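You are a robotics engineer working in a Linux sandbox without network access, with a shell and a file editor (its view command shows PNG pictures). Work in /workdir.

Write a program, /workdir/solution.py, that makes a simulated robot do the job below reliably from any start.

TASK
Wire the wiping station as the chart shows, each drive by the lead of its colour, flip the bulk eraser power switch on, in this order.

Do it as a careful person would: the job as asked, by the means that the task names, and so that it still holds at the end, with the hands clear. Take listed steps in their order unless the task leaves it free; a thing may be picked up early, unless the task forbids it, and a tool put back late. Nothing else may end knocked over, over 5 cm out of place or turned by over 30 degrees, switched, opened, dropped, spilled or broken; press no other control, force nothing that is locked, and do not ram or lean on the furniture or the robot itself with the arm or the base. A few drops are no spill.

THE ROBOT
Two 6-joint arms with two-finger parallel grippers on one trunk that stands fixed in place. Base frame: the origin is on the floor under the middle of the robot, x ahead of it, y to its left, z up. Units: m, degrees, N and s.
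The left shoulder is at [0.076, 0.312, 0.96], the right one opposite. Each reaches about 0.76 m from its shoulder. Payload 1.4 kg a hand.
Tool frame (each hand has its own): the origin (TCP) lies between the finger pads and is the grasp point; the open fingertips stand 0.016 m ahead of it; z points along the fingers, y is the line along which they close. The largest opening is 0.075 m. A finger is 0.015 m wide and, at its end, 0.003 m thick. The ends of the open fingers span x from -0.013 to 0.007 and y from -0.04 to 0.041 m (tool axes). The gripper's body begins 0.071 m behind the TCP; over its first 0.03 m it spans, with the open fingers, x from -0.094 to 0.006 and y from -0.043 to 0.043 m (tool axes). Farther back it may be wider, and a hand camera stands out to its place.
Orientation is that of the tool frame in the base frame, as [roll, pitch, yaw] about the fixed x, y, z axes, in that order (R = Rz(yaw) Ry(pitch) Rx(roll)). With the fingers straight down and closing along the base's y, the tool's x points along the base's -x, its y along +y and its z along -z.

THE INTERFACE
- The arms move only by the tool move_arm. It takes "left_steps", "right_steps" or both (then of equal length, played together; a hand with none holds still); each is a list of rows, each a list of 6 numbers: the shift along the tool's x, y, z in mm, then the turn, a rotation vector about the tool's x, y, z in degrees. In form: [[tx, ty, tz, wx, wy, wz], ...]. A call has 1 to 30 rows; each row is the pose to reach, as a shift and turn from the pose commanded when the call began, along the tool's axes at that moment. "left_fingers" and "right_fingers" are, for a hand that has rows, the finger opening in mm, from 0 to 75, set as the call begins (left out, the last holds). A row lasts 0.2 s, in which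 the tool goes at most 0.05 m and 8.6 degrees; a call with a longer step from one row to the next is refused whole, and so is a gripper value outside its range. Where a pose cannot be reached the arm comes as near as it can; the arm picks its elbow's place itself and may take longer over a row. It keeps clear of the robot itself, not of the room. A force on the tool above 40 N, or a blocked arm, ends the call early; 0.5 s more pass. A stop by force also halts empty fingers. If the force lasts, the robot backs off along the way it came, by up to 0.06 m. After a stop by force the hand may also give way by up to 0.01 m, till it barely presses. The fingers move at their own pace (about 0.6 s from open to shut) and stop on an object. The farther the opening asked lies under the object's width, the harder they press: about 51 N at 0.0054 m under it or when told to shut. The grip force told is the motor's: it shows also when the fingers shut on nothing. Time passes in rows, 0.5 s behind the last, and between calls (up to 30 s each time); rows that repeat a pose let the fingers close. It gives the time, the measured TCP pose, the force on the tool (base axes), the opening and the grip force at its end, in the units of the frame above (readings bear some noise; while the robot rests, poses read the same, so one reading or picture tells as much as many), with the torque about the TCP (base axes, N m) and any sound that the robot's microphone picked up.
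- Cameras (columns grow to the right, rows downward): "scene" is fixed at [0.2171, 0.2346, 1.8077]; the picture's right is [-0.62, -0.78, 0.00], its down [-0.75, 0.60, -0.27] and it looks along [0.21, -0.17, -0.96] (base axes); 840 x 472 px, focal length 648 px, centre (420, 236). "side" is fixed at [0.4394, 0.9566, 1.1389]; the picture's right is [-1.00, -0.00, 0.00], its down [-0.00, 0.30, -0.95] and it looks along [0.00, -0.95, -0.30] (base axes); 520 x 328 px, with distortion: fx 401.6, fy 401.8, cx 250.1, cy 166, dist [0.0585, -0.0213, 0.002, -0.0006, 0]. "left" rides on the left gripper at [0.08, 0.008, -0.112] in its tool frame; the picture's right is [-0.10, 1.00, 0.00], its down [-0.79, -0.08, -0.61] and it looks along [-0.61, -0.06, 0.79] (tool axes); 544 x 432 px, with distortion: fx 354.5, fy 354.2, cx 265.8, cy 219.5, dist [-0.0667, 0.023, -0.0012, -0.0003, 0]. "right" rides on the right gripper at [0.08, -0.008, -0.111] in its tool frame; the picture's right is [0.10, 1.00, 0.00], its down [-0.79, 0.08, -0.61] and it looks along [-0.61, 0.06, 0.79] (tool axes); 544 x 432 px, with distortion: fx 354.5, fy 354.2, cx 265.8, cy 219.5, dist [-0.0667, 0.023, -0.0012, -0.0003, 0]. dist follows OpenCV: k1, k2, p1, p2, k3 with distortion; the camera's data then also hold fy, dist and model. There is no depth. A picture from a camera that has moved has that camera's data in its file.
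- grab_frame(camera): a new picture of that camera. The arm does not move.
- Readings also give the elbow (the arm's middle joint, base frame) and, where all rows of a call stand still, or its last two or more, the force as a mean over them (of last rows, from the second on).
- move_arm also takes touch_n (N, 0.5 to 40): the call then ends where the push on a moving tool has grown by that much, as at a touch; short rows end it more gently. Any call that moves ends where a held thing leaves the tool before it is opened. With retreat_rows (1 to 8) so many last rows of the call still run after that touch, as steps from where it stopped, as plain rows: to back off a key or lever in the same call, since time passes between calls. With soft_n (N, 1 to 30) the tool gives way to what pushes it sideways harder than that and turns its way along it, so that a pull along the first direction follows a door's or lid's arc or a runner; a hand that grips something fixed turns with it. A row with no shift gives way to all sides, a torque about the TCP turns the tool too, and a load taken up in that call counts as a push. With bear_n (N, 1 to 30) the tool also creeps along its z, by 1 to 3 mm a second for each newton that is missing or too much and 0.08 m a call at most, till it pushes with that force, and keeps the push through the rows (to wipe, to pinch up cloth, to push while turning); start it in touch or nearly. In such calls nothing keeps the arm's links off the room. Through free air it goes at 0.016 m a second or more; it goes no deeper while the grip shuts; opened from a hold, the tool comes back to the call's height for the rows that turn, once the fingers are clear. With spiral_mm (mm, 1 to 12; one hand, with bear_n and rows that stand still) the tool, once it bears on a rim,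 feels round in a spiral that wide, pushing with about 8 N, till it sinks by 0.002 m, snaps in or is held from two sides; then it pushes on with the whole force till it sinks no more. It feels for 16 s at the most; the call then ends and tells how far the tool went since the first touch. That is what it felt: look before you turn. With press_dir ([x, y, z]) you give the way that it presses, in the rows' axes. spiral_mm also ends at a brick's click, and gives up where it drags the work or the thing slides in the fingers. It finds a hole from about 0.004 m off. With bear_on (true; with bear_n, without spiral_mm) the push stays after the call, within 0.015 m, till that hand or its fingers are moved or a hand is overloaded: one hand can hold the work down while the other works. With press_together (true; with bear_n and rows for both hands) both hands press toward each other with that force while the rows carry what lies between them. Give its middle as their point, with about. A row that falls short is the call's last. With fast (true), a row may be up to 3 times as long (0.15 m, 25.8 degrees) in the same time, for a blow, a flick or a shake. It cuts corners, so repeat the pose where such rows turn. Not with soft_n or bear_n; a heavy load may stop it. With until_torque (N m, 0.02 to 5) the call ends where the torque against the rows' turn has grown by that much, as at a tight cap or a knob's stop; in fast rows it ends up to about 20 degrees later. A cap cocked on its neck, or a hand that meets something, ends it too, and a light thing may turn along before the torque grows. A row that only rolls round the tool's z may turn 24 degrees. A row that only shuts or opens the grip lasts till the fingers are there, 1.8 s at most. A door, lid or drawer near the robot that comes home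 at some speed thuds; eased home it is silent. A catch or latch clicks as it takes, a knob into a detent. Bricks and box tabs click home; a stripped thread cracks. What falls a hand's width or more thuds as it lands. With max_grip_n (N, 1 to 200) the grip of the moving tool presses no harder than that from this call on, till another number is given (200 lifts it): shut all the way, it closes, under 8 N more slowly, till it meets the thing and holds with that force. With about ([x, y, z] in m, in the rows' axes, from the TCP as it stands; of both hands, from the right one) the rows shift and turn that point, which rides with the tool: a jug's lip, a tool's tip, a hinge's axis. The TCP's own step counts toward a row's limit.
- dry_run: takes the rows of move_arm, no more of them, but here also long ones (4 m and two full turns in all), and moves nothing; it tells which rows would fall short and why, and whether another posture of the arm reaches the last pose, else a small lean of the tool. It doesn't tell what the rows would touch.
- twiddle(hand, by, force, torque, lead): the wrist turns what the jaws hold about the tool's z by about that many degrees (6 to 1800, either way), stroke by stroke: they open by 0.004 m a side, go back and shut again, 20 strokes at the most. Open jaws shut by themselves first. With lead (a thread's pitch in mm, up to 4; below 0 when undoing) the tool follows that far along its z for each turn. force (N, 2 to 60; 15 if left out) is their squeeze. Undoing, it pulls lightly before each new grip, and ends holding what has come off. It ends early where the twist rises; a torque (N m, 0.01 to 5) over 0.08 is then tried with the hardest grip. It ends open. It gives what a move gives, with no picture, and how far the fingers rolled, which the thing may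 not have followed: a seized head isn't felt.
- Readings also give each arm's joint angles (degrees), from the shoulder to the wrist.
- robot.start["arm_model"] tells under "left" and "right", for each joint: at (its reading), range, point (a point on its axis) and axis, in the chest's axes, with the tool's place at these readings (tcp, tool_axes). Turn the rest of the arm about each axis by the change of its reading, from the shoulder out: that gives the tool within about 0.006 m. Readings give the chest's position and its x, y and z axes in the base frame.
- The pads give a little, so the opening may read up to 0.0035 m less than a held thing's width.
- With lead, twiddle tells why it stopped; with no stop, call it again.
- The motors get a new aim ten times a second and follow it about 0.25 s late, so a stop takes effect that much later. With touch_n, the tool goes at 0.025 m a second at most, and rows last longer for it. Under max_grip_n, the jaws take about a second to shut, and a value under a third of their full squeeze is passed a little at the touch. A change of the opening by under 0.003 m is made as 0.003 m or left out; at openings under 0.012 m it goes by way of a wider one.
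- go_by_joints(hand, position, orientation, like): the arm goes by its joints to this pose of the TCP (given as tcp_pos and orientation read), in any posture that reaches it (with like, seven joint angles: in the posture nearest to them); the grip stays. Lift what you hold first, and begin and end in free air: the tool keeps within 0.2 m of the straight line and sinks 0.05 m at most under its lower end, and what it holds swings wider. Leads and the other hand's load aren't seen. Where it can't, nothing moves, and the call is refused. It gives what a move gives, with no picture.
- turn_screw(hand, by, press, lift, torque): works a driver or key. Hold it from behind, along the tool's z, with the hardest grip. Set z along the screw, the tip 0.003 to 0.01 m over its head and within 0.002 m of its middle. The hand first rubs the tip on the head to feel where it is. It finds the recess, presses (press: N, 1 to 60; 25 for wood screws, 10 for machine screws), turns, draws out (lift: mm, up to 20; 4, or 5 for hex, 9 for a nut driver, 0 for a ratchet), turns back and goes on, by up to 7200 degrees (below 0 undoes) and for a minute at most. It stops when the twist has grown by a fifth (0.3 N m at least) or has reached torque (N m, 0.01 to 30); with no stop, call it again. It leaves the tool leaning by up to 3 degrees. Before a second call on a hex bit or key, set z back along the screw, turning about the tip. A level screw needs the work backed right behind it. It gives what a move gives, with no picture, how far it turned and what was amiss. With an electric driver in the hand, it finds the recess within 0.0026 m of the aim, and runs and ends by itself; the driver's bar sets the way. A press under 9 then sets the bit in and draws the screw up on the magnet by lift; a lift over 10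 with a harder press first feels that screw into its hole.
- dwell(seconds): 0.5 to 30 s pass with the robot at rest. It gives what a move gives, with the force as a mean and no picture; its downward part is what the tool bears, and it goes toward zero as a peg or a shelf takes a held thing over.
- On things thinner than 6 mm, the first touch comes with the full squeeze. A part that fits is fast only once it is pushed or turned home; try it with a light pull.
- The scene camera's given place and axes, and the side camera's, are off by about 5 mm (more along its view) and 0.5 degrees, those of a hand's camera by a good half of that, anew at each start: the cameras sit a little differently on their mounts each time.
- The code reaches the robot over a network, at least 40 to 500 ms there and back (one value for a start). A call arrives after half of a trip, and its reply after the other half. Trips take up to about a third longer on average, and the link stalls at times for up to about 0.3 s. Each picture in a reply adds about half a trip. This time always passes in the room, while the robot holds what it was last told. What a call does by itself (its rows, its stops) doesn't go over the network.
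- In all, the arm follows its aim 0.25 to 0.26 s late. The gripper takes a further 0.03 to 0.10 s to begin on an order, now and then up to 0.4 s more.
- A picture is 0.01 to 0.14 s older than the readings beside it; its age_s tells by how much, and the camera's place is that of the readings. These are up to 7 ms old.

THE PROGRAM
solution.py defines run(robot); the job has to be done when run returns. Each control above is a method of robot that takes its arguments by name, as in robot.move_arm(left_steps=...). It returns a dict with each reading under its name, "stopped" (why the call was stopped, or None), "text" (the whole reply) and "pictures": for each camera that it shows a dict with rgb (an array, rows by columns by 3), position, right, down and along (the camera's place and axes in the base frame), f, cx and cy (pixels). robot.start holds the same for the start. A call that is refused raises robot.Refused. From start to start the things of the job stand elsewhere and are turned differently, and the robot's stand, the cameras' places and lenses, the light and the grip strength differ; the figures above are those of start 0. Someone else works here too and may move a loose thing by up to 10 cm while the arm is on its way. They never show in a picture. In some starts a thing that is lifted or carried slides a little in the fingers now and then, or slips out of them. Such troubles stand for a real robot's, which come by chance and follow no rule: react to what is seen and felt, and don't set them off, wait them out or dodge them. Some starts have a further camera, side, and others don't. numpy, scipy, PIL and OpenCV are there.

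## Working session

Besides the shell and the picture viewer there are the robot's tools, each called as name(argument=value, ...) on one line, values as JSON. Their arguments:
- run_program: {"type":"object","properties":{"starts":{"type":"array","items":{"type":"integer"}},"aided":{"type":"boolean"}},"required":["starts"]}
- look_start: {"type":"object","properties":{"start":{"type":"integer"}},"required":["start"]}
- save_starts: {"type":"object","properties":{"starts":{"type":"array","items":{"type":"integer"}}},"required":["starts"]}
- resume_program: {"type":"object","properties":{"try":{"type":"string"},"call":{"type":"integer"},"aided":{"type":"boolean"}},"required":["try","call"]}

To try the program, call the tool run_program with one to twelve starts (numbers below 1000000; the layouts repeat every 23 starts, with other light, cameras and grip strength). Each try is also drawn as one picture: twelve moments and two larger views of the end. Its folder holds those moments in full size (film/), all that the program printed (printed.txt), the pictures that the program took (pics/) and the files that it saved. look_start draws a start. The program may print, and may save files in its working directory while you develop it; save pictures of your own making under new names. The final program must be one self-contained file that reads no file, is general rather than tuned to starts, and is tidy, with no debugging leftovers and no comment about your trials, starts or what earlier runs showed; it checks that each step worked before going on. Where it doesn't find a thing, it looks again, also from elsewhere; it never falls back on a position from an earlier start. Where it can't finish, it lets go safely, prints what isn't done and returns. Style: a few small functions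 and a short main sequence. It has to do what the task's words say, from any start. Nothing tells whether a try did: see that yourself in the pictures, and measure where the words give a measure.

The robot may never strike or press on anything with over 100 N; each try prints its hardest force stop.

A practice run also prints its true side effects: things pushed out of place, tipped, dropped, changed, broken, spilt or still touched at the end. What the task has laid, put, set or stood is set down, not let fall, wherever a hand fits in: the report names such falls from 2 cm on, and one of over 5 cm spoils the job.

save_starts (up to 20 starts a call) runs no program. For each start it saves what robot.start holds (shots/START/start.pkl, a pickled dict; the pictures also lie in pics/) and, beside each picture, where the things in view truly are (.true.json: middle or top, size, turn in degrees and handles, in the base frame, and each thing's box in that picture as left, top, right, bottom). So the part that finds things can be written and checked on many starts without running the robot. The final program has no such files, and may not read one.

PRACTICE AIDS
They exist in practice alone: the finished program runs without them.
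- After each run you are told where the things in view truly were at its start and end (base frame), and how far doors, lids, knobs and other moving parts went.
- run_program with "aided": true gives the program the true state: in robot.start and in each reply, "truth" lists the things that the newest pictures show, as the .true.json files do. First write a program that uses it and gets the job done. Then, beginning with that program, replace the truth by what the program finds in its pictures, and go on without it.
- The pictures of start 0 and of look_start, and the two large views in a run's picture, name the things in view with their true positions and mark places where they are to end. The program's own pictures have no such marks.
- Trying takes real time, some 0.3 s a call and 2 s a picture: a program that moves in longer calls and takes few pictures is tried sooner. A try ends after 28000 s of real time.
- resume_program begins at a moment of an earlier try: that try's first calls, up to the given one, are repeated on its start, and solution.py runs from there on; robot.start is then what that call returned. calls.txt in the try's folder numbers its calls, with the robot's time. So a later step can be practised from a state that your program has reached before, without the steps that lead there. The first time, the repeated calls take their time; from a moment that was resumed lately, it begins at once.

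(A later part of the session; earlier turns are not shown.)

```bash
cd /workdir && cat core.py vis.py
```

```text
import numpy as np
import cv2
from scipy.spatial.transform import Rotation

SIDES = ("left", "right")
SIGN = {"left": 1, "right": -1}
OTHER = {"left": "right", "right": "left"}
TABLE = 0.74


def rot(*degrees):
    return Rotation.from_rotvec(np.ravel(degrees), degrees=True).as_matrix()


def turn_of(R):
    return Rotation.from_matrix(R[:3, :3]).as_rotvec(degrees=True)


def frame(p=(0, 0, 0), R=np.eye(3)):
    T = np.eye(4)
    T[:3, :3], T[:3, 3] = R, p
    return T


def at(T, points):
    return np.asarray(points) @ T[:3, :3].T + T[:3, 3]


def up(T, dz):
    return frame([0, 0, dz]) @ T


inv = np.linalg.inv
norm = np.linalg.norm
DOWN = np.diag([-1.0, 1, -1])


def tool(p, yaw, lean):
    """Tool pose with the fingers leaning from straight down toward the heading yaw."""
    return frame(p, rot(0, 0, yaw) @ rot(0, -lean, 0) @ DOWN)


WRIST = np.array([-0.044, 0, -0.1663])
UPPER, FORE, NECK = 0.264, np.array([0.245, 0, 0.06]), 0.074
BEND = np.degrees(np.arctan2(FORE[2], FORE[0]))
LOW = np.array([-140, -88, BEND, -88, -88, -118])
HIGH = np.array([140, 118, 175, 88, 88, 118])
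STIFFNESS = np.array([80, 80, 80, 10, 10, 10])
FRICTION = np.array([0.35, 0.7, 1.0, 1.55, 1.2, 1.35])
STICTION = np.array([0.45, 1.1, -1.0, 1.1, 0.9, 1.2])


def base(side):
    return np.array([0.06, 0.3 * SIGN[side], 0.96])


def forward(side, q):
    fore, neck = q[1] + q[2] - 90, q[1] + q[2] + q[3] - 180
    wrist = [0.02, 0, 0] + rot(0, q[1], 0)[:, 2] * UPPER + rot(0, fore, 0) @ FORE - rot(0, neck, 0)[:, 2] * NECK
    R = Rotation.from_euler("ZYX", [q[0], neck, q[4]], degrees=True).as_matrix() @ rot(0, 0, q[5]) @ DOWN
    return frame(base(side) + rot(0, 0, q[0]) @ wrist - R @ WRIST, R)


def joints(side, T):
    """Joint angles for a tool pose; where it is too far away, those of the stretched arm."""
    wrist = at(T, WRIST) - base(side)
    pan = np.degrees(np.arctan2(wrist[1], wrist[0]))
    neck, roll, spin = Rotation.from_matrix(rot(0, 0, -pan) @ T[:3, :3] @ DOWN).as_euler("YXZ")
    out, high = np.hypot(*wrist[:2]) - 0.02 + NECK * np.sin(neck), wrist[2] + NECK * np.cos(neck)
    fore = norm(FORE)
    cos = np.clip((out ** 2 + high ** 2 - UPPER ** 2 - fore ** 2) / (2 * UPPER * fore), -1, 0.997)
    elbow = np.arccos(cos)
    lift = np.arctan2(out, high) - np.arctan2(fore * np.sin(elbow), UPPER + fore * cos)
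    return np.r_[pan, np.degrees([lift, elbow, neck - lift - elbow, roll, spin]) + [0, BEND, 180 - BEND, 0, 0]]


def slack(side, T):
    """Degrees left to the nearest joint limit."""
    q = joints(side, T)
    return np.minimum(q - LOW, HIGH - q).min()


def pushing(side, T, point, force):
    """Joint aims with which the soft arm stays at T and exerts force at a point of the tool."""
    q = joints(side, T)
    lever = [(at(forward(side, q + 0.01 * e), point) - at(T, point)) / np.radians(0.01) for e in np.eye(6)]
    return q + np.degrees(np.array(lever) @ force / STIFFNESS)


class Rig:
    """The robot, with the joint angles that each arm was last told."""

    def __init__(self, robot):
        self.robot, self.state, self.aim, self.heard = robot, robot.start, {}, ""
        for side in SIDES:
            self.anchor(side)

    def pose(self, side):
        R = Rotation.from_euler("xyz", self.state[side + "_orientation"], degrees=True).as_matrix()
        return frame(self.state[side + "_tcp_pos"], R)

    def aimed(self, side):
        return forward(side, self.aim[side])

    def width(self, side):
        return self.state[side + "_grip_width"]

    def anchor(self, side):
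        self.aim[side] = joints(side, self.pose(side))
        self.state = self.robot.go_by_joints(hand=side, position=self.state[side + "_tcp_pos"],
                                             orientation=self.state[side + "_orientation"])

    def play(self, paths, fingers=None):
        """Runs rows of joint angles for one or both arms; False if the robot stopped early."""
        count = max(map(len, paths.values()))
        self.heard = ""
        for first in range(0, count, 30):
            call = {side + "_fingers": mm for side, mm in (fingers or {}).items() if first == 0}
            for side, path in paths.items():
                part = np.clip(list(path) + [path[-1]] * count, LOW + [1, 1, 3, 1, 1, 1], HIGH - 1)[first:min(first + 30, count)]
                steps = [inv(self.aimed(side)) @ forward(side, q) for q in part]
                call[side + "_steps"] = [np.r_[S[:3, 3] * 1000, turn_of(S)].tolist() for S in steps]
                self.aim[side] = part[-1]
            self.state = self.robot.move_arm(fast=True, **call)
            self.heard += str(self.state.get("heard") or "")
            if self.state["stopped"] or "out of reach" in self.state["text"]:
                for side in paths:
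                    self.anchor(side)
                return False
        return True

    def path(self, side, poses, speed=0.4, start=None):
        """Rows that ease through the poses at about this top speed."""
        knots = np.array([self.aim[side] if start is None else start] + [joints(side, T) for T in poses])
        fine = np.concatenate([np.linspace(a, b, 12, endpoint=False) for a, b in zip(knots, knots[1:])] + [knots[-1:]])
        places = [forward(side, q) for q in fine]
        steps = [max(norm(a[:3, 3] - b[:3, 3]), norm(turn_of(inv(a) @ b)) * 0.0055, 1e-6)
                 for a, b in zip(places, places[1:])]
        way = np.r_[0, np.cumsum(steps)]
        count = int(np.ceil(way[-1] / (0.2 * speed) * 1.3))
        t = np.arange(1, count + 1) / count
        done = (t - 0.3 * np.sin(2 * np.pi * t) / (2 * np.pi)) * way[-1]
        return list(np.array([np.interp(done, way, q) for q in fine.T]).T)

    def move(self, side, *poses, speed=0.4, fingers=None, settle=False):
        rows = self.path(side, poses, speed)
        if settle:
            rows += shake(rows[-1])
        return self.play({side: rows}, None if fingers is None else {side: fingers})

    def grip(self, side, mm):
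        self.play({side: [self.aim[side]]}, {side: mm})
        return self.width(side)


def shake(q):
    """A dying shake about q, which frees the joints from their stiction."""
    return [q + a * STICTION for a in (1.4, 1.4, -1.2, -1.2, 1.0, 1.0, -0.8, -0.8, 0.6, 0.6, 0)]
from core import *
from itertools import product
from scipy.optimize import linear_sum_assignment
from scipy.ndimage import gaussian_filter1d, maximum_filter1d


def block(low, high, bevel=0):
    """Corners of a bevelled box, from sizes in mm."""
    middle, half = np.add(low, high) / 2, np.subtract(high, low) / 2
    return np.array([middle + signs * (half - bevel * (1 - axis))
                     for signs in product((-1, 1), repeat=3) for axis in np.eye(3)]) / 1000


FINGER = np.array([[[6, 0, 15.5], [6, 2.8, 15.5], [-7, 0, 15.5]], [[6, 0, -10.5], [6, 7.2, -10.5], [-25, 0, -10.5]],
                   [[6, 0, -60.5], [6, 27.8, -60.5], [-60, 0, -60.5]]]) / 1000


def fingers(width):
    return [((FINGER[k:k + 2].reshape(-1, 3) + [0, width / 2, 0]) * [1, s, 1], "black") for s in (1, -1) for k in (0, 1)]


def placed(picture):
    axes = Rotation.from_matrix(np.transpose([picture[k] for k in ("right", "down", "along")]))
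    return frame(picture["position"], axes.as_matrix())


class View:
    """A picture of a hand camera, with the hand's pose as it was read."""

    def __init__(self, picture, mount, error=np.eye(4), width=None):
        self.hand = placed(picture) @ inv(mount)
        self.eye = self.hand @ inv(error) @ mount
        self.rgb = np.float32(picture["rgb"])
        self.lens = picture
        self.free = np.ones(self.rgb.shape[:2], np.float32)
        half = max(43, 28 + 500 * (width or 0))
        palm = block([-94, -half, -80], [6, half, -66])
        for corners in [palm] + ([] if width is None else [part for part, _ in fingers(width)]):
            cv2.fillConvexPoly(self.free, cv2.convexHull(np.int32(self.pixels(at(self.hand, corners)))), 0)
        self.free = cv2.erode(self.free, np.ones((5, 5)))

    def pixels(self, points):
        p = at(inv(self.eye), points)
        x, y = (p[..., k] / np.maximum(p[..., 2], 0.005) for k in (0, 1))
        k1, k2, p1, p2, k3 = self.lens["dist"]
        r = np.minimum(x * x + y * y, 2)
        bulge = 1 + r * (k1 + r * (k2 + r * k3)) + 2 * (p1 * y + p2 * x)
        return np.stack([self.lens["f"] * (x * bulge + p2 * r) + self.lens["cx"],
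                         self.lens["fy"] * (y * bulge + p1 * r) + self.lens["cy"]], -1)


def sample(image, pixels):
    flat = np.float32(pixels).reshape(len(pixels), -1, 2)
    return cv2.remap(image, flat, None, cv2.INTER_LINEAR).reshape(pixels.shape[:-1] + image.shape[2:])


HUES = {"red": (357, 11), "orange": (24, 11), "yellow": (50, 12), "green": (130, 35), "blue": (223, 12)}


def ramp(x, low, high):
    return np.clip((x - low) / (high - low), 0, 1)


def likeness(rgb, colour):
    """How much each pixel looks like paint of this colour, from 0 to 1."""
    hue, saturation, value = cv2.split(cv2.cvtColor(rgb, cv2.COLOR_RGB2HSV))
    if colour in HUES:
        middle, width = HUES[colour]
        return ramp(abs((hue - middle + 180) % 360 - 180), 1.3 * width, 0.7 * width) * ramp(saturation * value / (value + 20), 0.2, 0.35)
    plain = ramp(saturation * value / (value + 20), 0.3, 0.15)
    return plain * {"white": ramp(value, 60, 130), "black": ramp(value, 150, 90), "metal": 1}[colour]


def outline(view, parts, pose):
    """Short visible pieces of the outline of convex parts: their ends, outward normals, lengths and colours."""
    colours = sorted({colour for _, colour in parts})
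    paint, pieces = np.zeros_like(view.free), []
    for corners, colour in sorted(parts, key=lambda part: -norm(at(pose, part[0].mean(0)) - view.eye[:3, 3])):
        uv = view.pixels(at(pose, corners))
        ring = cv2.convexHull(np.float32(uv), returnPoints=False).ravel()
        cv2.fillConvexPoly(paint, np.int32(uv[ring] * 8), colours.index(colour) + 1, shift=3)
        for a, b in zip(ring, np.roll(ring, -1)):
            length = norm(uv[b] - uv[a])
            count = int(min(np.ceil(length / 14), 20) * (length > 3))
            stops = np.linspace(corners[a], corners[b], count + 1)
            normal = (uv[b] - uv[a])[::-1] * [1, -1] / max(length, 1)
            pieces += [(stops[i:i + 2], normal, length / count, colours.index(colour) + 1) for i in range(count)]
    ends, normals, lengths, labels = map(np.array, zip(*pieces))
    middles = view.pixels(at(pose, ends.mean(1)))
    inner, outer = (sample(paint, np.round(middles + px * normals)) for px in (-2, 2))
    seen = (inner == labels) & (outer != labels) & (sample(view.free, middles) > 0.9)
    return ends[seen], normals[seen], np.minimum(lengths[seen] / 14, 1), np.array(colours)[labels[seen] - 1]


def evidence(view, pose, ends, normals, colours, step):
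    """For each piece, how much the picture looks like its edge at 81 shifts along the normal."""
    along = view.pixels(at(pose, ends[:, :1] + np.linspace(0.1, 0.9, 5)[:, None] * (ends[:, 1:] - ends[:, :1])))
    pad = max(int(4 / step), 20)
    across = np.arange(-40 - pad, 41 + pad)[:, None] * step * normals[:, None]
    rgb = sample(view.rgb, along[:, :, None] + across[:, None]).mean(1)
    blur = lambda a, px: gaussian_filter1d(a, max(px / step, 0.5), axis=1)
    edge = norm(np.gradient(blur(rgb, 0.6), axis=1), axis=2) / step
    edge = edge / (np.sqrt(blur(edge ** 2, 3)) + 3)
    inside = np.zeros_like(edge)
    for colour in set(colours):
        inside[colours == colour] = likeness(rgb[colours == colour], colour)
    inside = blur(inside, 1)
    before, after = (np.roll(inside, k * int(2.5 / step + 0.5), 1) for k in (1, -1))
    region = -gaussian_filter1d(inside, 8, axis=1, order=1) * 20
    table = edge * (0.25 + 0.25 * before + 0.25 * np.maximum(before - after, 0)) + region * min(2 * step, 1)
    return (table * sample(view.free, along[:, 2, None] + across))[:, pad:-pad]


def moved(pose, change):
    return pose @ frame(change[:3], rot(change[3:]))


def fit(view, parts, pose, spread, reaches=(12, 5, 3)):
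    """The pose near the given one at which the parts' outline fits the picture best, and how well it does."""
    dice, change, spread = np.random.default_rng(0), np.zeros(6), np.array(spread, float)
    for reach in reaches:
        now = moved(pose, change * spread)
        ends, normals, weights, colours = outline(view, parts, now)
        if len(ends) < 6:
            return pose, 0
        step = reach / 40
        table = evidence(view, now, ends, normals, colours, step) * weights[:, None]
        place = lambda T: (view.pixels(at(T, ends.mean(1))) * normals).sum(1)
        slopes = np.array([place(moved(pose, (change + 0.01 * e) * spread)) - place(now) for e in np.eye(6)]) / 0.01
        mean, cov = np.zeros(6), inv(np.eye(6) + slopes @ slopes.T / len(ends) / (reach / 3) ** 2)
        for soften in np.r_[np.linspace(4, 0.5, 8), [0.5] * 6]:
            soft = np.pad(gaussian_filter1d(table, soften, axis=1), ((0, 0), (1, 1)))
            tries = dice.multivariate_normal(mean, cov, 500)
            shifts = np.clip(tries @ slopes / step + 41.5, 0, 82).astype(int)
            scores = soft[np.arange(len(ends)), shifts].sum(1)
            best = tries[np.argsort(((change + tries) ** 2).sum(1) / 4 - scores)[:40]]
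            mean, cov = best.mean(0), 0.25 * cov + np.cov(best.T)
        change += mean
    return moved(pose, change * spread), scores.max() / weights.sum()
```

```bash
cd /workdir && cat job.py
```

```text
from plug import *
from leads import *
from chart import *

GRIP = np.array([-0.0038, 0, 0.0117])
LEAN = 54
HANG = np.array([0.395, 0.03, 0.875])
SEARCH = np.array([[0, 0, 0], [0, 0.04, 0], [0, -0.04, 0], [0, 0, 0.05], [0, 0, -0.04]])


def heading_of(T):
    return np.degrees(np.arctan2(-T[0, 1], T[1, 1]))


def lean_of(T):
    return np.degrees(np.arccos(-T[2, 2]))


def grasp(point, heading, back=0.0, rise=0.0, lean=LEAN):
    """The tool's pose for holding an upright plug at this point, or back from there and above."""
    return tool(point + rot(0, 0, heading) @ [-back, 0, rise], heading, lean) @ frame(-GRIP)


HELD = inv(grasp(np.zeros(3), 0))


class Slipped(Exception):
    pass


class Arms(Rig):
    """The rig with its hand cameras, calibrated on the fingers."""

    def __init__(self, robot):
        self.state, self.mount, self.error, self.holds = robot.start, {}, {}, {}
        for side in SIDES:
            picture = robot.start["pictures"][side]
            self.mount[side] = inv(self.pose(side)) @ placed(picture)
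            view = View(picture, self.mount[side])
            view.free[330:] = 0
            seen, _ = fit(view, fingers(self.width(side)), view.hand, [0.003, 0.003, 0.004, 0.3, 0.3, 0.3], (25, 8, 3))
            self.error[side] = inv(view.hand) @ seen
        self.sag = dict.fromkeys(SIDES, 0.003)
        super().__init__(robot)

    def play(self, paths, fingers=None):
        for side in fingers or {}:
            self.holds.pop(side, None)
        done = super().play(paths, fingers)
        for side, thing in list(self.holds.items()):
            if self.width(side) < {"cable": 0.0003, "plug": 0.013}[thing]:
                del self.holds[side]
                raise Slipped
        return done

    def wait(self, seconds):
        self.state = self.robot.dwell(seconds=seconds)

    def look(self, side, tag=""):
        picture = self.robot.snap(side, tag)["pictures"][side]
        return View(picture, self.mount[side], self.error[side], self.width(side))

    def look_past_fingers(self, side, T, tag=""):
        """One view from T, put together from a picture with shut and one with open fingers."""
        self.play({side: self.path(side, [T]) + [joints(side, T)] * 2}, {side: 0})
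        shut = self.look(side, tag + "A")
        self.grip(side, 75)
        view = self.look(side, tag + "B")
        both, fill = shut.free * view.free > 0, shut.free > view.free
        view.rgb[fill], view.free[fill] = shut.rgb[fill] * view.rgb[both].mean(0) / shut.rgb[both].mean(0), 1
        return view

    def together(self, poses, speed=0.3, fingers=None):
        """Moves both arms through their poses in the same time."""
        paths = {side: np.array(self.path(side, poses[side], speed)) for side in poses}
        count = max(map(len, paths.values()))
        for side, path in paths.items():
            rows = np.r_[[self.aim[side]], path]
            paths[side] = list(np.array([np.interp(np.linspace(0, len(path), count + 1)[1:], range(len(rows)), q) for q in rows.T]).T)
        return self.play(paths, fingers)


def home(side):
    return tool([0.3, 0.28 * SIGN[side], 1.04], 0, 30)


def leave_start(arms):
    rise = {side: tool([0.25, arms.pose(side)[1, 3], 1.13], 15 * SIGN[side], 55) for side in SIDES}
    arms.together({side: [rise[side], up(home(side), 0.06)] * int(abs(rise[side][1, 3]) > 0.5) + [home(side)] for side in SIDES}, 0.4)


class Station:
    """The rack and the hub as each arm reads them, and what goes where."""

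    def __init__(self):
        self.rack, self.hub, self.face, self.drives, self.ports = {}, {}, {}, None, None

    def survey(self, arms, side):
        for point in ((0.37, 0.04, 0.96), (0.35, 0.08, 0.97), (0.38, 0, 0.95)):
            view = arms.look_past_fingers(side, tool(point, 0, 22), "survey")
            rack, order, quality = find_rack(view)
            hub, digits, face = find_hub(view, rack)
            print("survey", side, rack[:3, 3], turn_of(rack), order, quality, hub[:3, 3], turn_of(hub), digits)
            if quality > 0.7 and digits >= 5:
                self.rack[side], self.hub[side], self.face[side], self.drives = rack, hub, face, order
                break
        for y, yaw in np.array([(0.05, 0), (0.15, -10)]) * SIGN[side]:
            if not self.ports:
                self.ports = read_chart(arms.look_past_fingers(side, tool([0.43, y, 1.07], yaw, 40), "chart"))
                print("chart", self.ports)
        arms.move(side, home(side))

    def table(self, side):
        return self.hub[side][2, 3] - 0.029

    def socket(self, side, colour, end):
        if end == "drive":
            return self.rack[side] @ frame(DRIVES[self.drives.index(colour)])
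        return self.hub[side] @ frame(PORTS[self.ports.index(colour)])

    def refit(self, side, view, colour, end):
        """Corrects the rack's or the hub's pose from a close view; False if it does not show."""
        if end == "drive":
            poses, seen = self.rack, refit_rack(view, self.rack[side], self.drives)
        else:
            poses, seen = self.hub, refit_hub(view, self.hub[side], self.face[side], PORTS[self.ports.index(colour)])
        if seen is not None:
            poses[side] = seen
        print("   refit", end, refit_rack.dbg if end == "drive" else refit_hub.dbg)
        return seen is not None


def touch_table(arms, side, T):
    """Lowers the fingertips to T and on until the table holds them back, and gives its height."""
    give = T[2, 3] - forward(side, pushing(side, T, FINGERTIP, [0, 0, -8]))[2, 3]
    for depth in (0.008, 0.018, 0.028):
        arms.move(side, up(T, -give - depth), speed=0.1)
        print("  give", give, arms.pose(side)[2, 3] - arms.aimed(side)[2, 3])
        if arms.pose(side)[2, 3] - arms.aimed(side)[2, 3] > 0.85 * give + 0.001:
            break
    return min(at(arms.pose(side), [[0.006, 0, 0.016], [-0.007, 0, 0.016]])[:, 2])


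def pinch(arms, side, plan):
    """Takes a lead by its cable and lifts it a little."""
    opening, trim = float(np.clip(2000 * plan.room - 18, 14, 36)), np.zeros(3)
    arms.move(side, up(plan.pose, 0.07), fingers=75)
    view = arms.look(side, "hover")
    T = aim_pinch(view, plan)
    for attempt in range(3):
        if T is None:
            break
        arms.move(side, frame(trim) @ up(T, 0.03), fingers=opening, settle=plan.room < 0.02)
        height, now = touch_table(arms, side, frame(trim) @ T), arms.pose(side)
        T = aim_pinch(view, plan._replace(pose=up(T, height - at(T, FINGERTIP)[2])))
        if T is None:
            break
        off = at(inv(now), T[:3, 3])
        print("  touch", round(height, 4), "off", off, opening)
        if abs(off[1]) * 1000 > max(opening / 2 - 7, 3) and attempt < 2:
            trim += now[:3, 1] * off[1] * [0.8, 0.8, 0]
            arms.move(side, up(now, 0.02))
            continue
        arms.play({side: [joints(side, up(arms.aimed(side), -0.004))] * 3}, {side: 0})
        arms.move(side, up(now, 0.06), speed=0.15)
        print("  pinched", arms.width(side))
        arms.look(side, "up")
        if 0.0003 < arms.width(side) < 0.0045:
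            arms.holds[side] = "cable"
            return True
        arms.move(side, up(now, 0.01))
        arms.grip(side, opening)
        break
    arms.move(side, up(plan.pose, 0.07))
    return False


def lay_down(arms, side, station):
    """Lays what a hand holds on the table at its side."""
    s, height = SIGN[side], station.table(side)
    high = tool([0.43, 0.04 + 0.33 * s, min(arms.aimed(side)[2, 3], 1.1)], 0, max(lean_of(arms.aimed(side)), 10))
    arms.move(side, high, tool([0.44, 0.04 + 0.26 * s, height + 0.024], 0, 20), speed=0.2)
    arms.grip(side, 40)
    arms.move(side, up(arms.aimed(side), 0.1))


def pick_lead(arms, station, colours, sides):
    """Looks over the table until a hand has pinched one of these leads behind a plug; gives the hand and the pinch."""
    for x, y in ((0.49, 0.35), (0.42, 0.2), (0.55, 0.33)):
        for side in list(sides):
            s = SIGN[side]
            for attempt in range(4):
                view = arms.look_past_fingers(side, tool([x, 0.04 + y * s, 0.93], -90 * s, -8), "over")
                middle = [x + 0.03, 0.04 + (y - 0.12) * s, station.table(side) + 0.003]
                plan = plan_pinch(side, view, middle, colours, (station.rack[side], station.hub[side]))
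                if not plan:
                    sides.reverse()
                    break
                print("plan", side, plan.colour, plan.pose[:3, 3], plan.way, plan.room, plan_pinch.dbg[:3])
                if pinch(arms, side, plan):
                    if plan.way:
                        return side, plan
                    lay_down(arms, side, station)
                arms.move(side, tool([0.45, 0.04 + y * s, 0.93], 0, 0))
            arms.move(side, home(side))
    return None, None


def find_hanging(view, colour, guess, far):
    """A hanging plug within far of the guess; the surer the guess, the less its tilt is doubted."""
    ray = (guess[:3, 3] - view.eye[:3, 3]) * [1, 1, 0]
    ray /= norm(ray)
    rolls = np.degrees(np.cross([0, 0, 1], guess[:3, 2]) @ ray) + np.array([-6, 0, 6] if far < 0.03 else [-14, -7, 0, 7, 14])
    turns = [rot(ray * roll) @ rot(0, 0, yaw) for roll in rolls for yaw in range(0, 180, 30)]
    return find_plug(view, colour, frame(guess[:3, 3]), far, turns, [0.008] * 3 + [5, 5, 15])


def find_held(views):
    """The pose in the hand of a plug that the fingers have centred: its blank face and its tip show how high it sits."""
    grid = sheet((-0.0044, -0.036), (0.0045, 0.026), 0.0002)[..., [2, 0, 1]] + EDGE * [1, 0, 0]
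    shades = [np.sqrt(sample(view.rgb, view.pixels(at(view.hand @ HELD, grid)))).mean(0) for view in views]
    edges = np.exp(np.mean([np.log(norm(gaussian_filter1d(shade, 1, 0, 1), axis=1) + 0.01) for shade in shades], 0)) ** 0.5
    near = maximum_filter1d(edges, 7)
    score = lambda k: near[k] + near[k + 42] + 0.5 * near[k + 162] - 4 * edges[k + 58:k + 150].mean() - edges[k + 7:k + 35].mean()
    end = max(range(8, 140), key=score)
    end += edges[end - 6:end + 7].argmax() - 6
    return HELD @ frame([0, 0, grid[0, end, 2] - EDGE[2]])


def watching(point, heading, near=False):
    return grasp(point, heading, *((0.04, 0.06) if near else (0.09, 0.09)), 45)


def facing(side, plug):
    """The heading, of the two, at which this hand takes the plug by its narrow sides."""
    return (heading_of(plug) + 55 * SIGN[side] + 90) % 180 - 90 - 55 * SIGN[side]


def present(arms, side, plug):
    """Turns and shifts the other hand if this one cannot take the plug that hangs from it; gives the plug's new pose."""
    other, s = OTHER[side], SIGN[side]
    moves = [frame(HANG, rot(0, 0, turn)) @ frame(-plug[:3, 3]) for turn in range(-90, 91, 5)]
    strain = lambda M: abs(facing(side, M @ plug) + 50 * s)
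    move = min(moves, key=lambda M: max(strain(M), abs(heading_of(M @ arms.aimed(other)) - 45 * s)) + 0.3 * strain(M))
    if strain(np.eye(4)) < max(50, strain(move) + 12) and norm(plug[:3, 3] - HANG) < 0.055:
        return plug
    print("  present", turn_of(move), HANG - plug[:3, 3])
    arms.together({other: [move @ arms.aimed(other)], side: [watching(HANG, facing(side, move @ plug))]}, 0.15)
    arms.wait(1.5)
    return move @ plug


def catch(arms, side, colour, lean):
    """Takes the plug that hangs from the other hand."""
    plug, near, heading, deeper = frame(HANG), False, -60 * SIGN[side], 0.004
    arms.move(side, watching(HANG, heading), fingers=75)
    arms.wait(1.5)
    for step in range(16):
        seen, quality = find_hanging(arms.look(side, "hang"), colour, plug, 0.02 if near else 0.07)
        print("  hang", seen[:3, 3], round(facing(side, seen)), np.round(find_plug.dbg, 2), arms.robot.near(colour, seen))
        if quality < 1.4:
            near, plug = False, frame(plug[:3, 3] if near else HANG + rot(0, 0, heading) @ SEARCH[step % len(SEARCH)])
            arms.move(side, watching(plug[:3, 3], heading))
            continue
        steady = near and norm(seen[:3, 3] - plug[:3, 3]) < 0.005 and abs(facing(side, seen) - heading) < 10
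        plug = present(arms, side, seen)
        point, near, heading = plug[:3, 3], plug is seen, facing(side, plug)
        if not (steady and near):
            turn = np.linspace(heading_of(arms.aimed(side)), heading, 5)[1:]
            arms.move(side, *[watching(point, h, near) for h in turn])
            continue
        arms.move(side, grasp(point, heading, -deeper, arms.sag[side], lean), fingers=50, speed=0.2, settle=True)
        width = arms.grip(side, 0)
        view = arms.look(side, "held")
        high = (inv(HELD) @ find_held([view]))[2, 3]
        print("CAUGHT", width, round(high * 1000, 1), deeper, arms.sag[side], arms.robot.near(colour, view.hand @ HELD))
        if width < 0.015:
            deeper = min(deeper + 0.003, 0.01)
        else:
            arms.sag[side] += 0.6 * np.clip(high, -0.006, 0.006)
        if 0.015 < width < 0.0165 + 0.00003 * step and -0.005 < high < 0.0025:
            arms.holds[side] = "plug"
            return True
        arms.grip(side, 60)
        arms.move(side, watching(point, heading, True), fingers=75)
    return False


def raised(side):
    """The pose in which the other end of a lead, held by a plug, hangs ready."""
    return grasp(HANG + [-0.012, 0.035 * SIGN[side], 0.27], -70 * SIGN[side], lean=52)


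def take_first(arms, side, plan):
    """From a pinched cable to the far plug in the other hand, with the near plug hanging from it."""
    other, s = OTHER[side], SIGN[side]
    place = lambda x, y, z, yaw, lean: tool(HANG + [x, y * s, z], yaw * s, lean)
    arms.move(side, tool([0.45, arms.aimed(side)[1, 3], 0.95], 0.6 * heading_of(plan.pose), 15), speed=0.3)
    top = 0.3 - plan.way
    arms.together({side: [place(0.01, 0.24, top, -10, 50), place(-0.035, 0.045, top, -50, 60)], other: [watching(HANG, 60 * s)]}, 0.25)
    if not catch(arms, other, plan.colour, LEAN):
        return False
    arms.together({side: [place(0, 0.11, 0.15, -60, 60), place(-0.008, 0.012, plan.way - 0.005, -60, 78)],
                   other: [place(0, -0.08, 0.13, 70, 54), raised(other)]}, 0.2)
    arms.look(side, "swapped")
    arms.grip(side, 75)
    return True


class Plugging:
    """A held plug at its socket. Places are those of its tip, in the socket's axes."""

    def __init__(self, arms, side, station, colour, end):
        self.arms, self.side, self.station, self.target = arms, side, station, (colour, end)
        self.held, self.socket = HELD, station.socket(side, colour, end)
        self.trim, self.depths = np.zeros(3), []

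    def pose(self, place, tilt=0):
        return self.socket @ frame(place, rot(0, tilt, 0)) @ frame(-TIP) @ inv(self.held)

    def row(self, place, force, going=(0, 0, 0), tilt=0):
        """Joint aims for exerting a force at a place, with what the joints' friction takes when the tip is on its way."""
        T = self.pose(place, tilt)
        way = joints(self.side, self.pose(place + 0.001 * np.array(going), tilt)) - joints(self.side, T)
        return pushing(self.side, T, at(self.held, TIP), self.socket[:3, :3] @ force) + FRICTION * np.tanh(way / 0.03)

    def look(self, tag):
        self.view = self.arms.look(self.side, self.target[1] + tag)
        self.station.refit(self.side, self.view, *self.target)
        self.seen = inv(self.station.socket(self.side, *self.target)) @ self.view.hand
        print("  ", self.target[1], tag, "miss", (self.miss() * 1000).round(1), turn_of(self.seen @ self.held).round(1), "trim", (self.trim * 1000).round(1),
              self.arms.robot.near(self.target[0], self.view.hand @ self.held))
        return self.view

    def miss(self):
        return at(self.seen @ self.held, TIP)

    def approach(self, aside):
        views = []
        for place in ((-0.04, 8 * aside, 0.035 + 8 * aside), (0.004, 0, 0.016 + 5 * aside)):
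            self.arms.move(self.side, self.pose(place), speed=0.25)
            views.append(self.look("near"))
            self.socket = self.station.socket(self.side, *self.target)
        self.held = self.gauged = find_held(views)
        self.depths = []
        print("   held", (inv(HELD) @ self.held)[:3, 3] * 1000)

    def land(self, place):
        """Sets the tip down. That it stands on the top tells how far ahead in the fingers the plug is."""
        aim = place + self.trim
        hover = self.arms.path(self.side, [self.pose(aim + [0, 0, 0.006])], 0.15)
        self.arms.play({self.side: hover + shake(hover[-1]) + [self.row(aim, [0, 0, -f], (0, 0, -1)) for f in (0, 2, 4, 4)]})
        before = at(self.held, TIP)
        view = self.look("land")
        edge = at(self.gauged, EDGE)
        ray = (edge - at(inv(view.hand), view.eye[:3, 3])) * [1, 0, 1]
        self.depths.append(np.clip(-at(self.seen, edge)[2] / (self.seen[2, :3] @ ray), -0.06, 0.06))
        self.held = frame(ray * np.median(self.depths + [max(self.depths)])) @ self.gauged
        self.landed = aim + self.seen[:3, :3] @ (at(self.held, TIP) - before)
        self.trim = self.trim + (place - self.miss() + self.landed - aim) * [1, 1, 0] * (0.9 if len(self.depths) == 1 else 0.6)
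        print("      depths", np.round(self.depths, 3) * 150, "miss", (self.miss() * 1000).round(1))

    def draw_back(self):
        """Drags the tip over the socket's mouth and presses."""
        x = self.miss()[0]
        rows = [self.row(self.landed - [way, 0, 0], [-3.6, 0, -4], (-1, 0, 0)) for way in np.linspace(0, x + 0.007, 8)]
        rows += [self.row(self.landed - [x + way, 0, 0], [0, 0, -f], (0, 0, -1)) for way, f in ((0.005, 7), (0.002, 10), (0, 10), (0, 10), (0, 4))]
        self.arms.play({self.side: rows})
        self.look("drag")

    def seat(self):
        """Pushes the entered plug home, rocking it."""
        for force in (18, 23, 27, 27):
            place = at(inv(self.socket) @ self.arms.pose(self.side) @ self.held, TIP) - [0, 0, 0.002]
            steps = ((0.5, 0), (1, 0), (1, 0), (1, 4), (1, 4), (1, -4), (1, -4), (0.5, 0), (0, 0), (0, 0))
            self.arms.play({self.side: [self.row(place, [0, 0, -share * force], tilt=tilt) for share, tilt in steps]})
            snapped = "snap" in self.arms.heard
            self.look("seat")
            print("SEAT", force, self.arms.heard)
            if snapped:
                return True
            if self.miss()[2] > -0.002:
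                break
        return False

    def leave(self):
        self.arms.play({self.side: [joints(self.side, self.arms.pose(self.side))]}, {self.side: 32})
        self.arms.move(self.side, self.pose((-0.035, 0, 0.002)), self.pose((-0.08, 0, 0.035)), speed=0.25)
        self.arms.look(self.side, "left")


def plug_in(arms, side, station, colour, end):
    """Sets the held plug down behind its socket, draws it back into the mouth and pushes it home."""
    plug = Plugging(arms, side, station, colour, end)
    for aside in (0, 0.0007, -0.0007):
        plug.approach(aside)
        for attempt in range(5):
            plug.land(np.array([0.005, aside, 0]))
            x, y, z = plug.miss()
            if z > -0.002 and abs(y - aside) < 0.0012 and 0 < x < 0.009:
                plug.draw_back()
            if plug.miss()[2] < -0.002 and plug.seat():
                plug.leave()
                return True
            if plug.miss()[2] < -0.002:
                return False
    return False


def drive_hand(station, colour):
    """The hand that takes a lead's end to its drive, so that both ends are in easy reach."""
    reach = lambda side, end: slack(side, station.socket(side, colour, end) @ frame([0, 0, 0.03]) @ inv(HELD))
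    return max(SIDES, key=lambda side: min(reach(side, "drive"), reach(OTHER[side], "hub")))


def connect(arms, station, colour):
    """With one plug in each hand: the drive's end first, then the hub's."""
    side = drive_hand(station, colour)
    other, s = OTHER[side], SIGN[side]
    drive = station.socket(side, colour, "drive")[:3, 3]
    ready = {k: grasp(HANG + [0.02, 0.09 * SIGN[k], 0.14], -30 * SIGN[k]) for k in SIDES}
    arms.together({side: [ready[side], grasp(drive + [-0.08, 0, 0.11], 0)],
                   other: [ready[other], grasp(drive + [-0.08, -0.17 * s, 0.14], 30 * s, lean=40)]}, 0.25)
    if not plug_in(arms, side, station, colour, "drive"):
        return False
    arms.move(side, home(side))
    port = station.socket(other, colour, "hub")[:3, 3]
    arms.move(other, grasp(port + [-0.07, 0, 0.13], 0), speed=0.25)
    if not plug_in(arms, other, station, colour, "hub"):
        return False
    arms.move(other, home(other))
    return True


def switch_on(arms, station):
    side = "right"
    aim = lambda x, z=0.006: station.hub[side] @ tool(SWITCH + [x, 0, z], 0, 50) @ frame(-FINGERTIP)
    arms.move(side, aim(-0.05, 0.08), aim(-0.04, 0.02), fingers=0)
    view = arms.look(side, "switch")
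    seen = refit_hub(view, station.hub[side], station.face[side], SWITCH + [0, 0.04, 0])
    print("switch", refit_hub.dbg)
    if seen is not None:
        station.hub[side] = seen
    arms.move(side, aim(-0.02), settle=True)
    arms.look(side, "switch")
    for x in (-0.01, 0, 0.008, 0.016, 0.024):
        arms.move(side, aim(x), speed=0.1)
        print("switch", x, at(inv(station.hub[side]) @ arms.pose(side), FINGERTIP) - SWITCH, arms.heard)
        arms.look(side, "switch")
    arms.move(side, aim(-0.04, 0.02))
    arms.look(side, "switch")
    arms.move(side, aim(-0.05, 0.08), home(side))
```

```bash
cd /workdir && cat station.py leads.py plug.py chart.py
```

```text
from vis import *

COLOURS = list(HUES) + ["white"]
ROW = (2.5 - np.arange(6))[:, None] * [0, 1, 0]
DRIVES, PORTS = 0.044 * ROW, 0.038 * ROW
DRIVE = block([-26, -11, -70], [51.6, 11, 0], 2.6)
DIGITS = PORTS + np.transpose([[-29, -28.4, -28.2, -28.3, -27.9, -28.3], [0.1, 0.2, -0.2, -0.5, 0.2, 0.4], [0] * 6]) / 1000
SWITCH = np.array([-0.003, -0.133, 0.009])


def rack_parts(order):
    return [(DRIVE + place, colour) for place, colour in zip(DRIVES, order)]


def scan(view, image, points, middle, far, step):
    """What the image shows at the points of a thing, for each place around middle where it may stand."""
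    grid = np.stack(np.meshgrid(*[np.arange(-r, r, step) for r in far], [0]), -1).reshape(-1, 3)
    turns = [rot(0, 0, yaw) for yaw in range(-18, 19, 3)]
    shown = np.concatenate([sample(image, view.pixels(at(middle, grid[:, None] + points.reshape(-1, 3) @ R.T))) for R in turns])
    pose = lambda k: middle @ frame(grid[k % len(grid)], turns[k // len(grid)])
    return shown.reshape((-1,) + points.shape[:-1] + image.shape[2:]), pose


def find_rack(view):
    """The rack's pose and its drives' colours from left to right."""
    maps = np.dstack([cv2.blur(likeness(view.rgb, colour), (5, 5)) * view.free for colour in COLOURS])
    spots = np.array([[-26, 0, -60], [-26, 0, -30], [-23, -6, 0], [-23, 6, 0], [45, -6, 0], [45, 6, 0]]) / 1000
    shown, pose = scan(view, maps, DRIVES[:, None] + spots, frame([0.58, 0.04, TABLE + 0.105]), (0.08, 0.12), 0.007)
    shown = shown.mean(2)
    best = (shown.max(1) @ [1, 1, 1, 1, 1, 0.3]).argmax()
    order = [COLOURS[k] for k in linear_sum_assignment(-shown[best])[1]]
    pose, quality = fit(view, rack_parts(order), pose(best), [0.015] * 3 + [3] * 3, (20, 10, 5, 3))
    return pose, order, quality


def sheet(low, high, step=0.001):
    """A grid of points in the plane z = 0."""
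    return np.moveaxis(np.mgrid[low[0]:high[0]:step, low[1]:high[1]:step, :1][..., 0], 0, -1)


FACE = sheet((-0.042, -0.15), (-0.014, 0.112))


def white_print(view):
    light = view.rgb.min(2)
    return ramp(light / (cv2.morphologyEx(light, cv2.MORPH_OPEN, np.ones((25, 25))) + 20), 1.25, 1.9) * view.free


def fit_digits(view, pose, spread):
    """The pose near the given one at which the hub's digits fit the picture, and how many of them do."""
    light, change, spread = view.rgb.min(2), np.zeros(6), np.array(spread, float)
    patch = sheet((-0.012, -0.012), (0.0121, 0.0121), 0.0005).reshape(-1, 3)
    for tolerance in (10, 5, 2, 1, 1):
        now = moved(pose, change * spread)
        pixels = view.pixels(at(now, DIGITS[:, None] + patch))
        shown = sample(light, pixels)
        ground, white = np.percentile(shown, (40, 95), axis=1)[..., None]
        ink = ramp((shown - ground) / (white - ground + 1), 0.3, 0.7)
        place = lambda T, points=DIGITS: view.pixels(at(T, points)).ravel()
        misses = place(now, DIGITS + ink @ patch / (ink.sum(1)[:, None] + 1e-6)) - place(now)
        seen = (abs(ink.mean(1) - 0.19) < 0.06) & (white > 1.3 * ground)[:, 0] & (sample(view.free, pixels).mean(1) > 0.95)
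        weights = seen / (1 + (norm(misses.reshape(6, 2), axis=1) / tolerance) ** 2)
        slopes = np.array([place(moved(pose, (change + 0.01 * e) * spread)) - place(now) for e in np.eye(6)]) / 0.01
        weighted = slopes * np.repeat(weights, 2)
        change += np.linalg.solve(weighted @ slopes.T + 0.25 * np.eye(6), weighted @ misses - 0.25 * change)
    fit_digits.dbg = ink.mean(1), misses
    return moved(pose, change * spread), (weights > 0.3).sum()


def find_hub(view, rack):
    """The hub's pose in front of the rack, how many digits were seen, and a picture of its print."""
    ink = white_print(view)
    maps = np.dstack([cv2.GaussianBlur(a, (0, 0), 4) for a in (ink, likeness(view.rgb, "red"))])
    spots = np.r_[DIGITS, DIGITS + [0, 0.019, 0], [SWITCH]]
    shown, pose = scan(view, maps, spots, rack @ frame([-0.105, 0, -0.077]), (0.04, 0.07), 0.004)
    best = (shown[:, :6, 0].sum(1) - shown[:, 6:12, 0].sum(1) + shown[:, 12, 1]).argmax()
    hub, digits = fit_digits(view, pose(best), [0.01, 0.01, 0.003, 0.3, 0.3, 3])
    return hub, digits, sample(ink, view.pixels(at(hub, FACE)))


def refit_hub(view, hub, face, port):
    """The hub's pose from a close view of one port, or None."""
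    near = abs(FACE[0, :, 1] - port[1]) < 0.06
    corner, ink, found = FACE[0, near][0], white_print(view), []
    around = sheet(corner - [0.025, 0.04, 0], FACE[-1, near][-1] + [0.025, 0.04, 0])
    for dz in at(inv(hub), view.eye[:3, 3])[2] * (1 - np.exp(np.arange(-0.4, 0.4, 0.025))):
        shown = sample(ink, view.pixels(at(hub, around + [0, 0, dz])))
        _, score, _, (y, x) = cv2.minMaxLoc(cv2.matchTemplate(shown, face[:, near], cv2.TM_CCOEFF_NORMED))
        found.append((score, *(around[x, y] - corner + [0, 0, dz])))
    score, *shift = max(found)
    hub, digits = fit_digits(view, hub @ frame(shift), [0.005, 0.005, 0.005, 1.5, 0.5, 1.5])
    refit_hub.dbg = score, digits
    return hub if digits >= 2 and score > 0.55 else None


def refit_rack(view, rack, order):
    """The rack's pose from a close view, or None."""
    rack, quality = fit(view, rack_parts(order), rack, [0.008] * 3 + [2] * 3, (40, 20, 8, 3))
    refit_rack.dbg = quality
    return rack if quality > 0.6 else None
from station import *
from collections import namedtuple
from scipy.spatial import cKDTree

MAT = np.array([76, 126, 156])
PAINTS = {"red": (200, 50, 52), "orange": (235, 130, 55), "yellow": (230, 205, 65), "green": (62, 140, 78),
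          "blue": (60, 100, 190), "white": (225, 228, 228)}
FINGERTIP = np.array([0, 0, 0.016])
HAND = np.array([[x, s * y, z] for x, y, z in ((-94, 43, -71), (-60, 50, -60), (-25, 25, -10), (6, 20, 15), (100, 30, -110))
                 for s in (-1, 0, 1)]) / 1000


def disc(size):
    return cv2.getStructuringElement(cv2.MORPH_ELLIPSE, (size, size))


def opened(mask, size):
    return cv2.morphologyEx(np.uint8(mask), cv2.MORPH_OPEN, disc(size), borderValue=0)


def table_map(view, middle, far):
    """Points of the table in steps of 1 mm, and the number of the lead colour at each (0: mat, -1: anything else)."""
    points = sheet((-far, -far), (far, far)) + middle
    pixels = view.pixels(points)
    rgb = sample(view.rgb, pixels) * (sample(view.free, pixels) > 0.99)[..., None]
    rgb *= MAT / np.median(np.r_[rgb[rgb[..., 2] > 1.25 * rgb[..., 0] + 5], [MAT]], 0)
    known = [(s * MAT, 0) for s in np.linspace(0.45, 1.25, 9)] + [(np.full(3, grey), -1) for grey in range(0, 160, 25)]
    known += [(s * (a * np.array(PAINTS[colour]) + (1 - a) * MAT), k + 1) for k, colour in enumerate(COLOURS)
              for a in (1.15, 1, 0.8, 0.6) for s in (0.7, 0.85, 1, 1.15)]
    weigh = np.float32([[0.2, 0.2, 0.2], [0.7, -0.7, 0], [0.4, 0.4, -0.8]]).T
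    shades = np.float32([shade for shade, _ in known]) @ weigh
    labels = np.array([label for _, label in known])[(rgb @ weigh @ shades.T - (shades ** 2).sum(1) / 2).argmax(2)]
    bare, mat = np.argwhere(opened(labels == 0, 15)), np.zeros(labels.shape, np.uint8)
    if len(bare):
        cv2.fillConvexPoly(mat, cv2.convexHull(np.int32(bare[:, ::-1])), 1)
    table_map.dbg = rgb
    return points, np.where(mat > cv2.dilate(opened(labels != 0, 35), disc(9)), labels, -1)


def cable_spots(labels, colour):
    """Places on a cable: the pixel, the heading away from the nearer plug, the way to that plug and the room beside it."""
    mask, taken = opened(labels == COLOURS.index(colour) + 1, 2), np.argwhere(opened(labels != 0, 2))
    wide, reached, way = cv2.dilate(mask, disc(5)), cv2.dilate(opened(mask, 11), disc(17)), np.full(mask.shape, 0.02)
    for _ in range(70):
        way += 0.002 * (1 - reached)
        reached |= cv2.dilate(reached, disc(5)) & wide
    own = np.argwhere(mask)
    for pixel in own[way[mask > 0] > 0.035][::16]:
        piece = own[norm(own - pixel, axis=1) < 12]
        offsets = piece - piece.mean(0)
        sizes, axes = np.linalg.eigh(offsets.T @ offsets / len(piece))
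        if sizes[0] > 4 or sizes[1] < 30:
            continue
        along = axes[:, 1] * (1 if offsets @ axes[:, 1] @ way[tuple(piece.T)] > 0 else -1)
        aside, ahead = abs((taken - piece.mean(0)) @ axes).T
        room = aside[(ahead < 16) & (aside > 4.5 + ahead / 4)].min(initial=40)
        yield tuple(np.int32(piece.mean(0).round())), np.degrees(np.arctan2(*along[::-1])), way[tuple(pixel)], room / 1000


def breaks(labels, colour):
    """How often a lead is cut by what lies on it."""
    mask = opened(labels == COLOURS.index(colour) + 1, 2)
    pieces = cv2.connectedComponents(mask | cv2.dilate(opened(labels < 0, 15), disc(9)))[1]
    return (np.bincount(pieces[mask > 0], minlength=1) > 170).sum() - 1


def clearance(T, station):
    """How far the hand stays from the rack, the hub and the chart behind them."""
    hand = at(T, HAND)
    gaps = [max(0.63, T[0, 3] + 0.05) + 0.3 * (hand[:, 2] - TABLE) - hand[:, 0]]
    for pose, low, high in zip(station, ([-37, -134, -105], [-50, -149, -30]), ([52, 134, 0], [26, 116, 25])):
        inside = at(inv(pose), hand) * 1000
        gaps.append(norm(inside - inside.clip(low, high), axis=1) / 1000)
    return np.min(gaps)


Pinch = namedtuple("Pinch", "colour pose way room lead")


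def plan_pinch(side, view, middle, colours, station):
    """The best pinch: just behind a plug that lies on the camera's side, or else anywhere (its way is None)."""
    points, labels = table_map(view, middle, 0.25)
    plans = []
    for colour in colours:
        covered = 5 * breaks(labels, colour)
        for pixel, heading, way, room in cable_spots(labels, colour):
            cost = covered + 500 * max(0.02 - room, 0) + 5 * points[pixel][0]
            for off, lean, flip in product(range(-40, 41, 10), range(0, 41, 10), (0, 180)):
                good = 0.05 < way < 0.105 and not flip
                plans.append((cost + (off / 30) ** 2 + lean / 60 + (20 * abs(way - 0.08) if good else 8),
                              colour, pixel, heading + off + flip, lean, way if good else None, room))
    for cost, colour, pixel, heading, lean, way, room in sorted(plans, key=lambda plan: plan[0])[:6000]:
        T = tool(points[pixel] - [0, 0, 0.003], heading, lean) @ frame([-0.004 if lean else 0, 0, -0.016])
        if clearance(T, station) > 0.012 and all(slack(side, up(T, dz)) > 8 for dz in (0, -0.03, 0.07)):
            plan_pinch.dbg = cost, heading, lean, labels, points
            return Pinch(colour, T, way, room, points[labels == COLOURS.index(colour) + 1])


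def aim_pinch(view, plan):
    """The planned pose put right over the cable; None if the lead does not lie there any more."""
    spot = at(plan.pose, FINGERTIP)
    points, labels = table_map(view, spot + [0, 0, 0.003], 0.14)
    cable = points[opened(labels == COLOURS.index(plan.colour) + 1, 2) > 0]
    if len(cable) < 100 or np.percentile(cKDTree(plan.lead[:, :2]).query(cable[:, :2])[0], 80) > 0.025:
        return None
    nearest = cable[norm(cable - spot, axis=1).argmin()]
    shift = (cable[norm(cable - nearest, axis=1) < 0.007].mean(0) - spot) * [1, 1, 0]
    return frame(shift) @ plan.pose if norm(shift) < 0.025 else None
from station import *


def cone(low, low_radius, high, high_radius):
    return np.array([rot(0, 0, a) @ [r, 0, z] for z, r in ((low, low_radius), (high, high_radius)) for a in range(0, 360, 30)]) / 1000


BODY, METAL = block([-4.9, -8.5, -12.6], [4.9, 8.5, 11.9], 1.6), block([-2.7, -6, -21.5], [2.7, 6, -10.6], 0.5)
RELIEF, CABLE = cone(11.9, 3.76, 21.5, 2.6), cone(21.5, 1.9, 38, 1.9)
TIP, EDGE = np.array([0, 0, -0.0215]), np.array([-0.002, 0, -0.0215])


def plug_parts(colour):
    return [(BODY, colour), (METAL, "metal"), (RELIEF, colour), (CABLE, colour)]


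def strokes(image, noise):
    """Edges as vectors at twice their angle, so that either contrast counts alike, and their strength."""
    gx, gy = (cv2.Sobel(np.atleast_3d(image), cv2.CV_32F, *d).reshape(image.shape[:2] + (-1,)) / 8 for d in ((1, 0), (0, 1)))
    xx, xy, yy = (gx * gx).sum(2), (gx * gy).sum(2), (gy * gy).sum(2)
    strength = np.sqrt(xx + yy) + 1e-6
    scale = 1 / strength / (np.sqrt(cv2.GaussianBlur(xx + yy, (0, 0), 2.5)) + noise)
    return np.dstack([(xx - yy) * scale, 2 * xy * scale, (xx + yy) * scale])


def plug_stencil(view, pose):
    """Weights for strokes and colour round a plug at this pose, and the pixel of their corner."""
    rings = [view.pixels(at(pose, part)) for part in (METAL, BODY, RELIEF, CABLE)]
    corner = np.concatenate(rings).min(0).astype(int) - 8
    shape = np.zeros((np.concatenate(rings).max(0).astype(int) + 8 - corner)[::-1], np.uint8)
    for ring, shade in zip(rings, (100, 200, 200, 200)):
        cv2.fillConvexPoly(shape, cv2.convexHull(np.int32((ring - corner) * 8)), shade, cv2.LINE_AA, 3)
    edges, paint = strokes(np.float32(shape), 3), np.float32(shape > 150)
    core, halo = cv2.erode(paint, np.ones((7, 7))), cv2.dilate(paint, np.ones((13, 13))) * (shape == 0)
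    share = lambda a: a / (a.sum() + 1e-6)
    return np.dstack([edges[..., :2] / edges[..., 2].sum(), -0.3 * share(core), share(paint) - share(halo)]), corner


def find_plug(view, colour, guess, far, turns, spread):
    """The pose of a plug within about far of the guess, turned about as one of the turns, and how well it fits."""
    paint = likeness(view.rgb, colour) * (0.15 if colour == "white" else 0.6)
    maps = cv2.GaussianBlur(np.dstack([strokes(view.rgb, 3), paint]) * view.free[..., None], (0, 0), 0.8)
    maps = cv2.copyMakeBorder(maps, *[600] * 4, cv2.BORDER_CONSTANT)
    ray, found = guess[:3, 3] - view.eye[:3, 3], []
    depth = ray @ view.eye[:3, 2]
    px, sizes = int(min(far / depth * view.lens["f"], 200)), int(far / depth / 0.08)
    for scale, turn in product(1.08 ** np.arange(-sizes, sizes + 1), turns):
        pose = frame(view.eye[:3, 3] + scale * ray, guess[:3, :3] @ turn)
        stencil, (u, v) = plug_stencil(view, pose)
        window = maps[600 + v - px:600 + v + px + len(stencil), 600 + u - px:600 + u + px + stencil.shape[1]]
        _, score, _, place = cv2.minMaxLoc(cv2.matchTemplate(window, np.float32(stencil), cv2.TM_CCORR))
        found.append((score, frame(view.eye[:3, :2] @ np.subtract(place, px) * scale * depth / view.lens["f"]) @ pose))
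    found.sort(key=lambda f: -f[0])
    fits = [fit(view, plug_parts(colour), pose, spread, (6, 3, 2)) + (score,) for score, pose in found[:3]]
    pose, quality, score = max(fits, key=lambda f: f[1] + f[2])
    find_plug.dbg = quality, score
    return pose, quality + score
from station import *


def chart_icons(rgb, colour):
    """The middles of the patches of this colour that have an icon's shape and lie on white paper."""
    count, numbers, sizes, middles = cv2.connectedComponentsWithStats(np.uint8(likeness(rgb, colour) > 0.5))
    paper = likeness(rgb, "white")
    for number in np.flatnonzero((sizes[:, 4] > 200) & (sizes[:, 4] < 2000) & (sizes[:, 2] > 1.5 * sizes[:, 3])):
        grown = [cv2.dilate(np.uint8(numbers == number), np.ones((k, k))) for k in (5, 9)]
        if paper[grown[1] > grown[0]].mean() > 0.7:
            yield (*middles[number], COLOURS.index(colour))


def read_chart(view):
    """The colours of ports 1 to 6, or None. White has a gap in the column, or the end that is not under the title."""
    board = sheet((-0.45, -0.4), (0, 0.55), 0.0015)[..., [2, 1, 0]] * [1, 1, -1] + [0.8, 0, 0.68]
    rgb = sample(view.rgb, view.pixels(board))
    rgb = 200 * rgb / (cv2.morphologyEx(cv2.blur(rgb, (3, 3)), cv2.MORPH_CLOSE, np.ones((15, 75))) + 5)
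    read_chart.dbg = rgb, None
    for icons in product(*[chart_icons(rgb, colour) for colour in HUES]):
        icons = np.array(sorted(icons, key=lambda icon: icon[1]))
        steps = np.diff(icons[:, :2], axis=0)
        step = np.median(steps, 0)
        wide = steps[:, 1] > 1.5 * step[1]
        if wide.sum() > 1 or norm(steps / (1 + wide[:, None]) - step, axis=1).max() > 0.45 * step[1]:
            continue
        letters = lambda place: abs(np.diff(cv2.getRectSubPix(rgb.max(2), (int(2 * step[1]), int(step[1])), tuple(place)))).mean(1).max()
        titled = letters(icons[0, :2] - step) > 0.55 * letters(icons[0, :2] - [2.5 * step[1], 0])
        read_chart.dbg = rgb, np.array([letters(icons[0, :2] - step), letters(icons[-1, :2] + 1.15 * step)]) / letters(icons[0, :2] - [2.5 * step[1], 0])
        order = [COLOURS[int(k)] for k in icons[:, 2]]
        order.insert(wide.argmax() + 1 if wide.any() else 5 * titled, "white")
        return order
```

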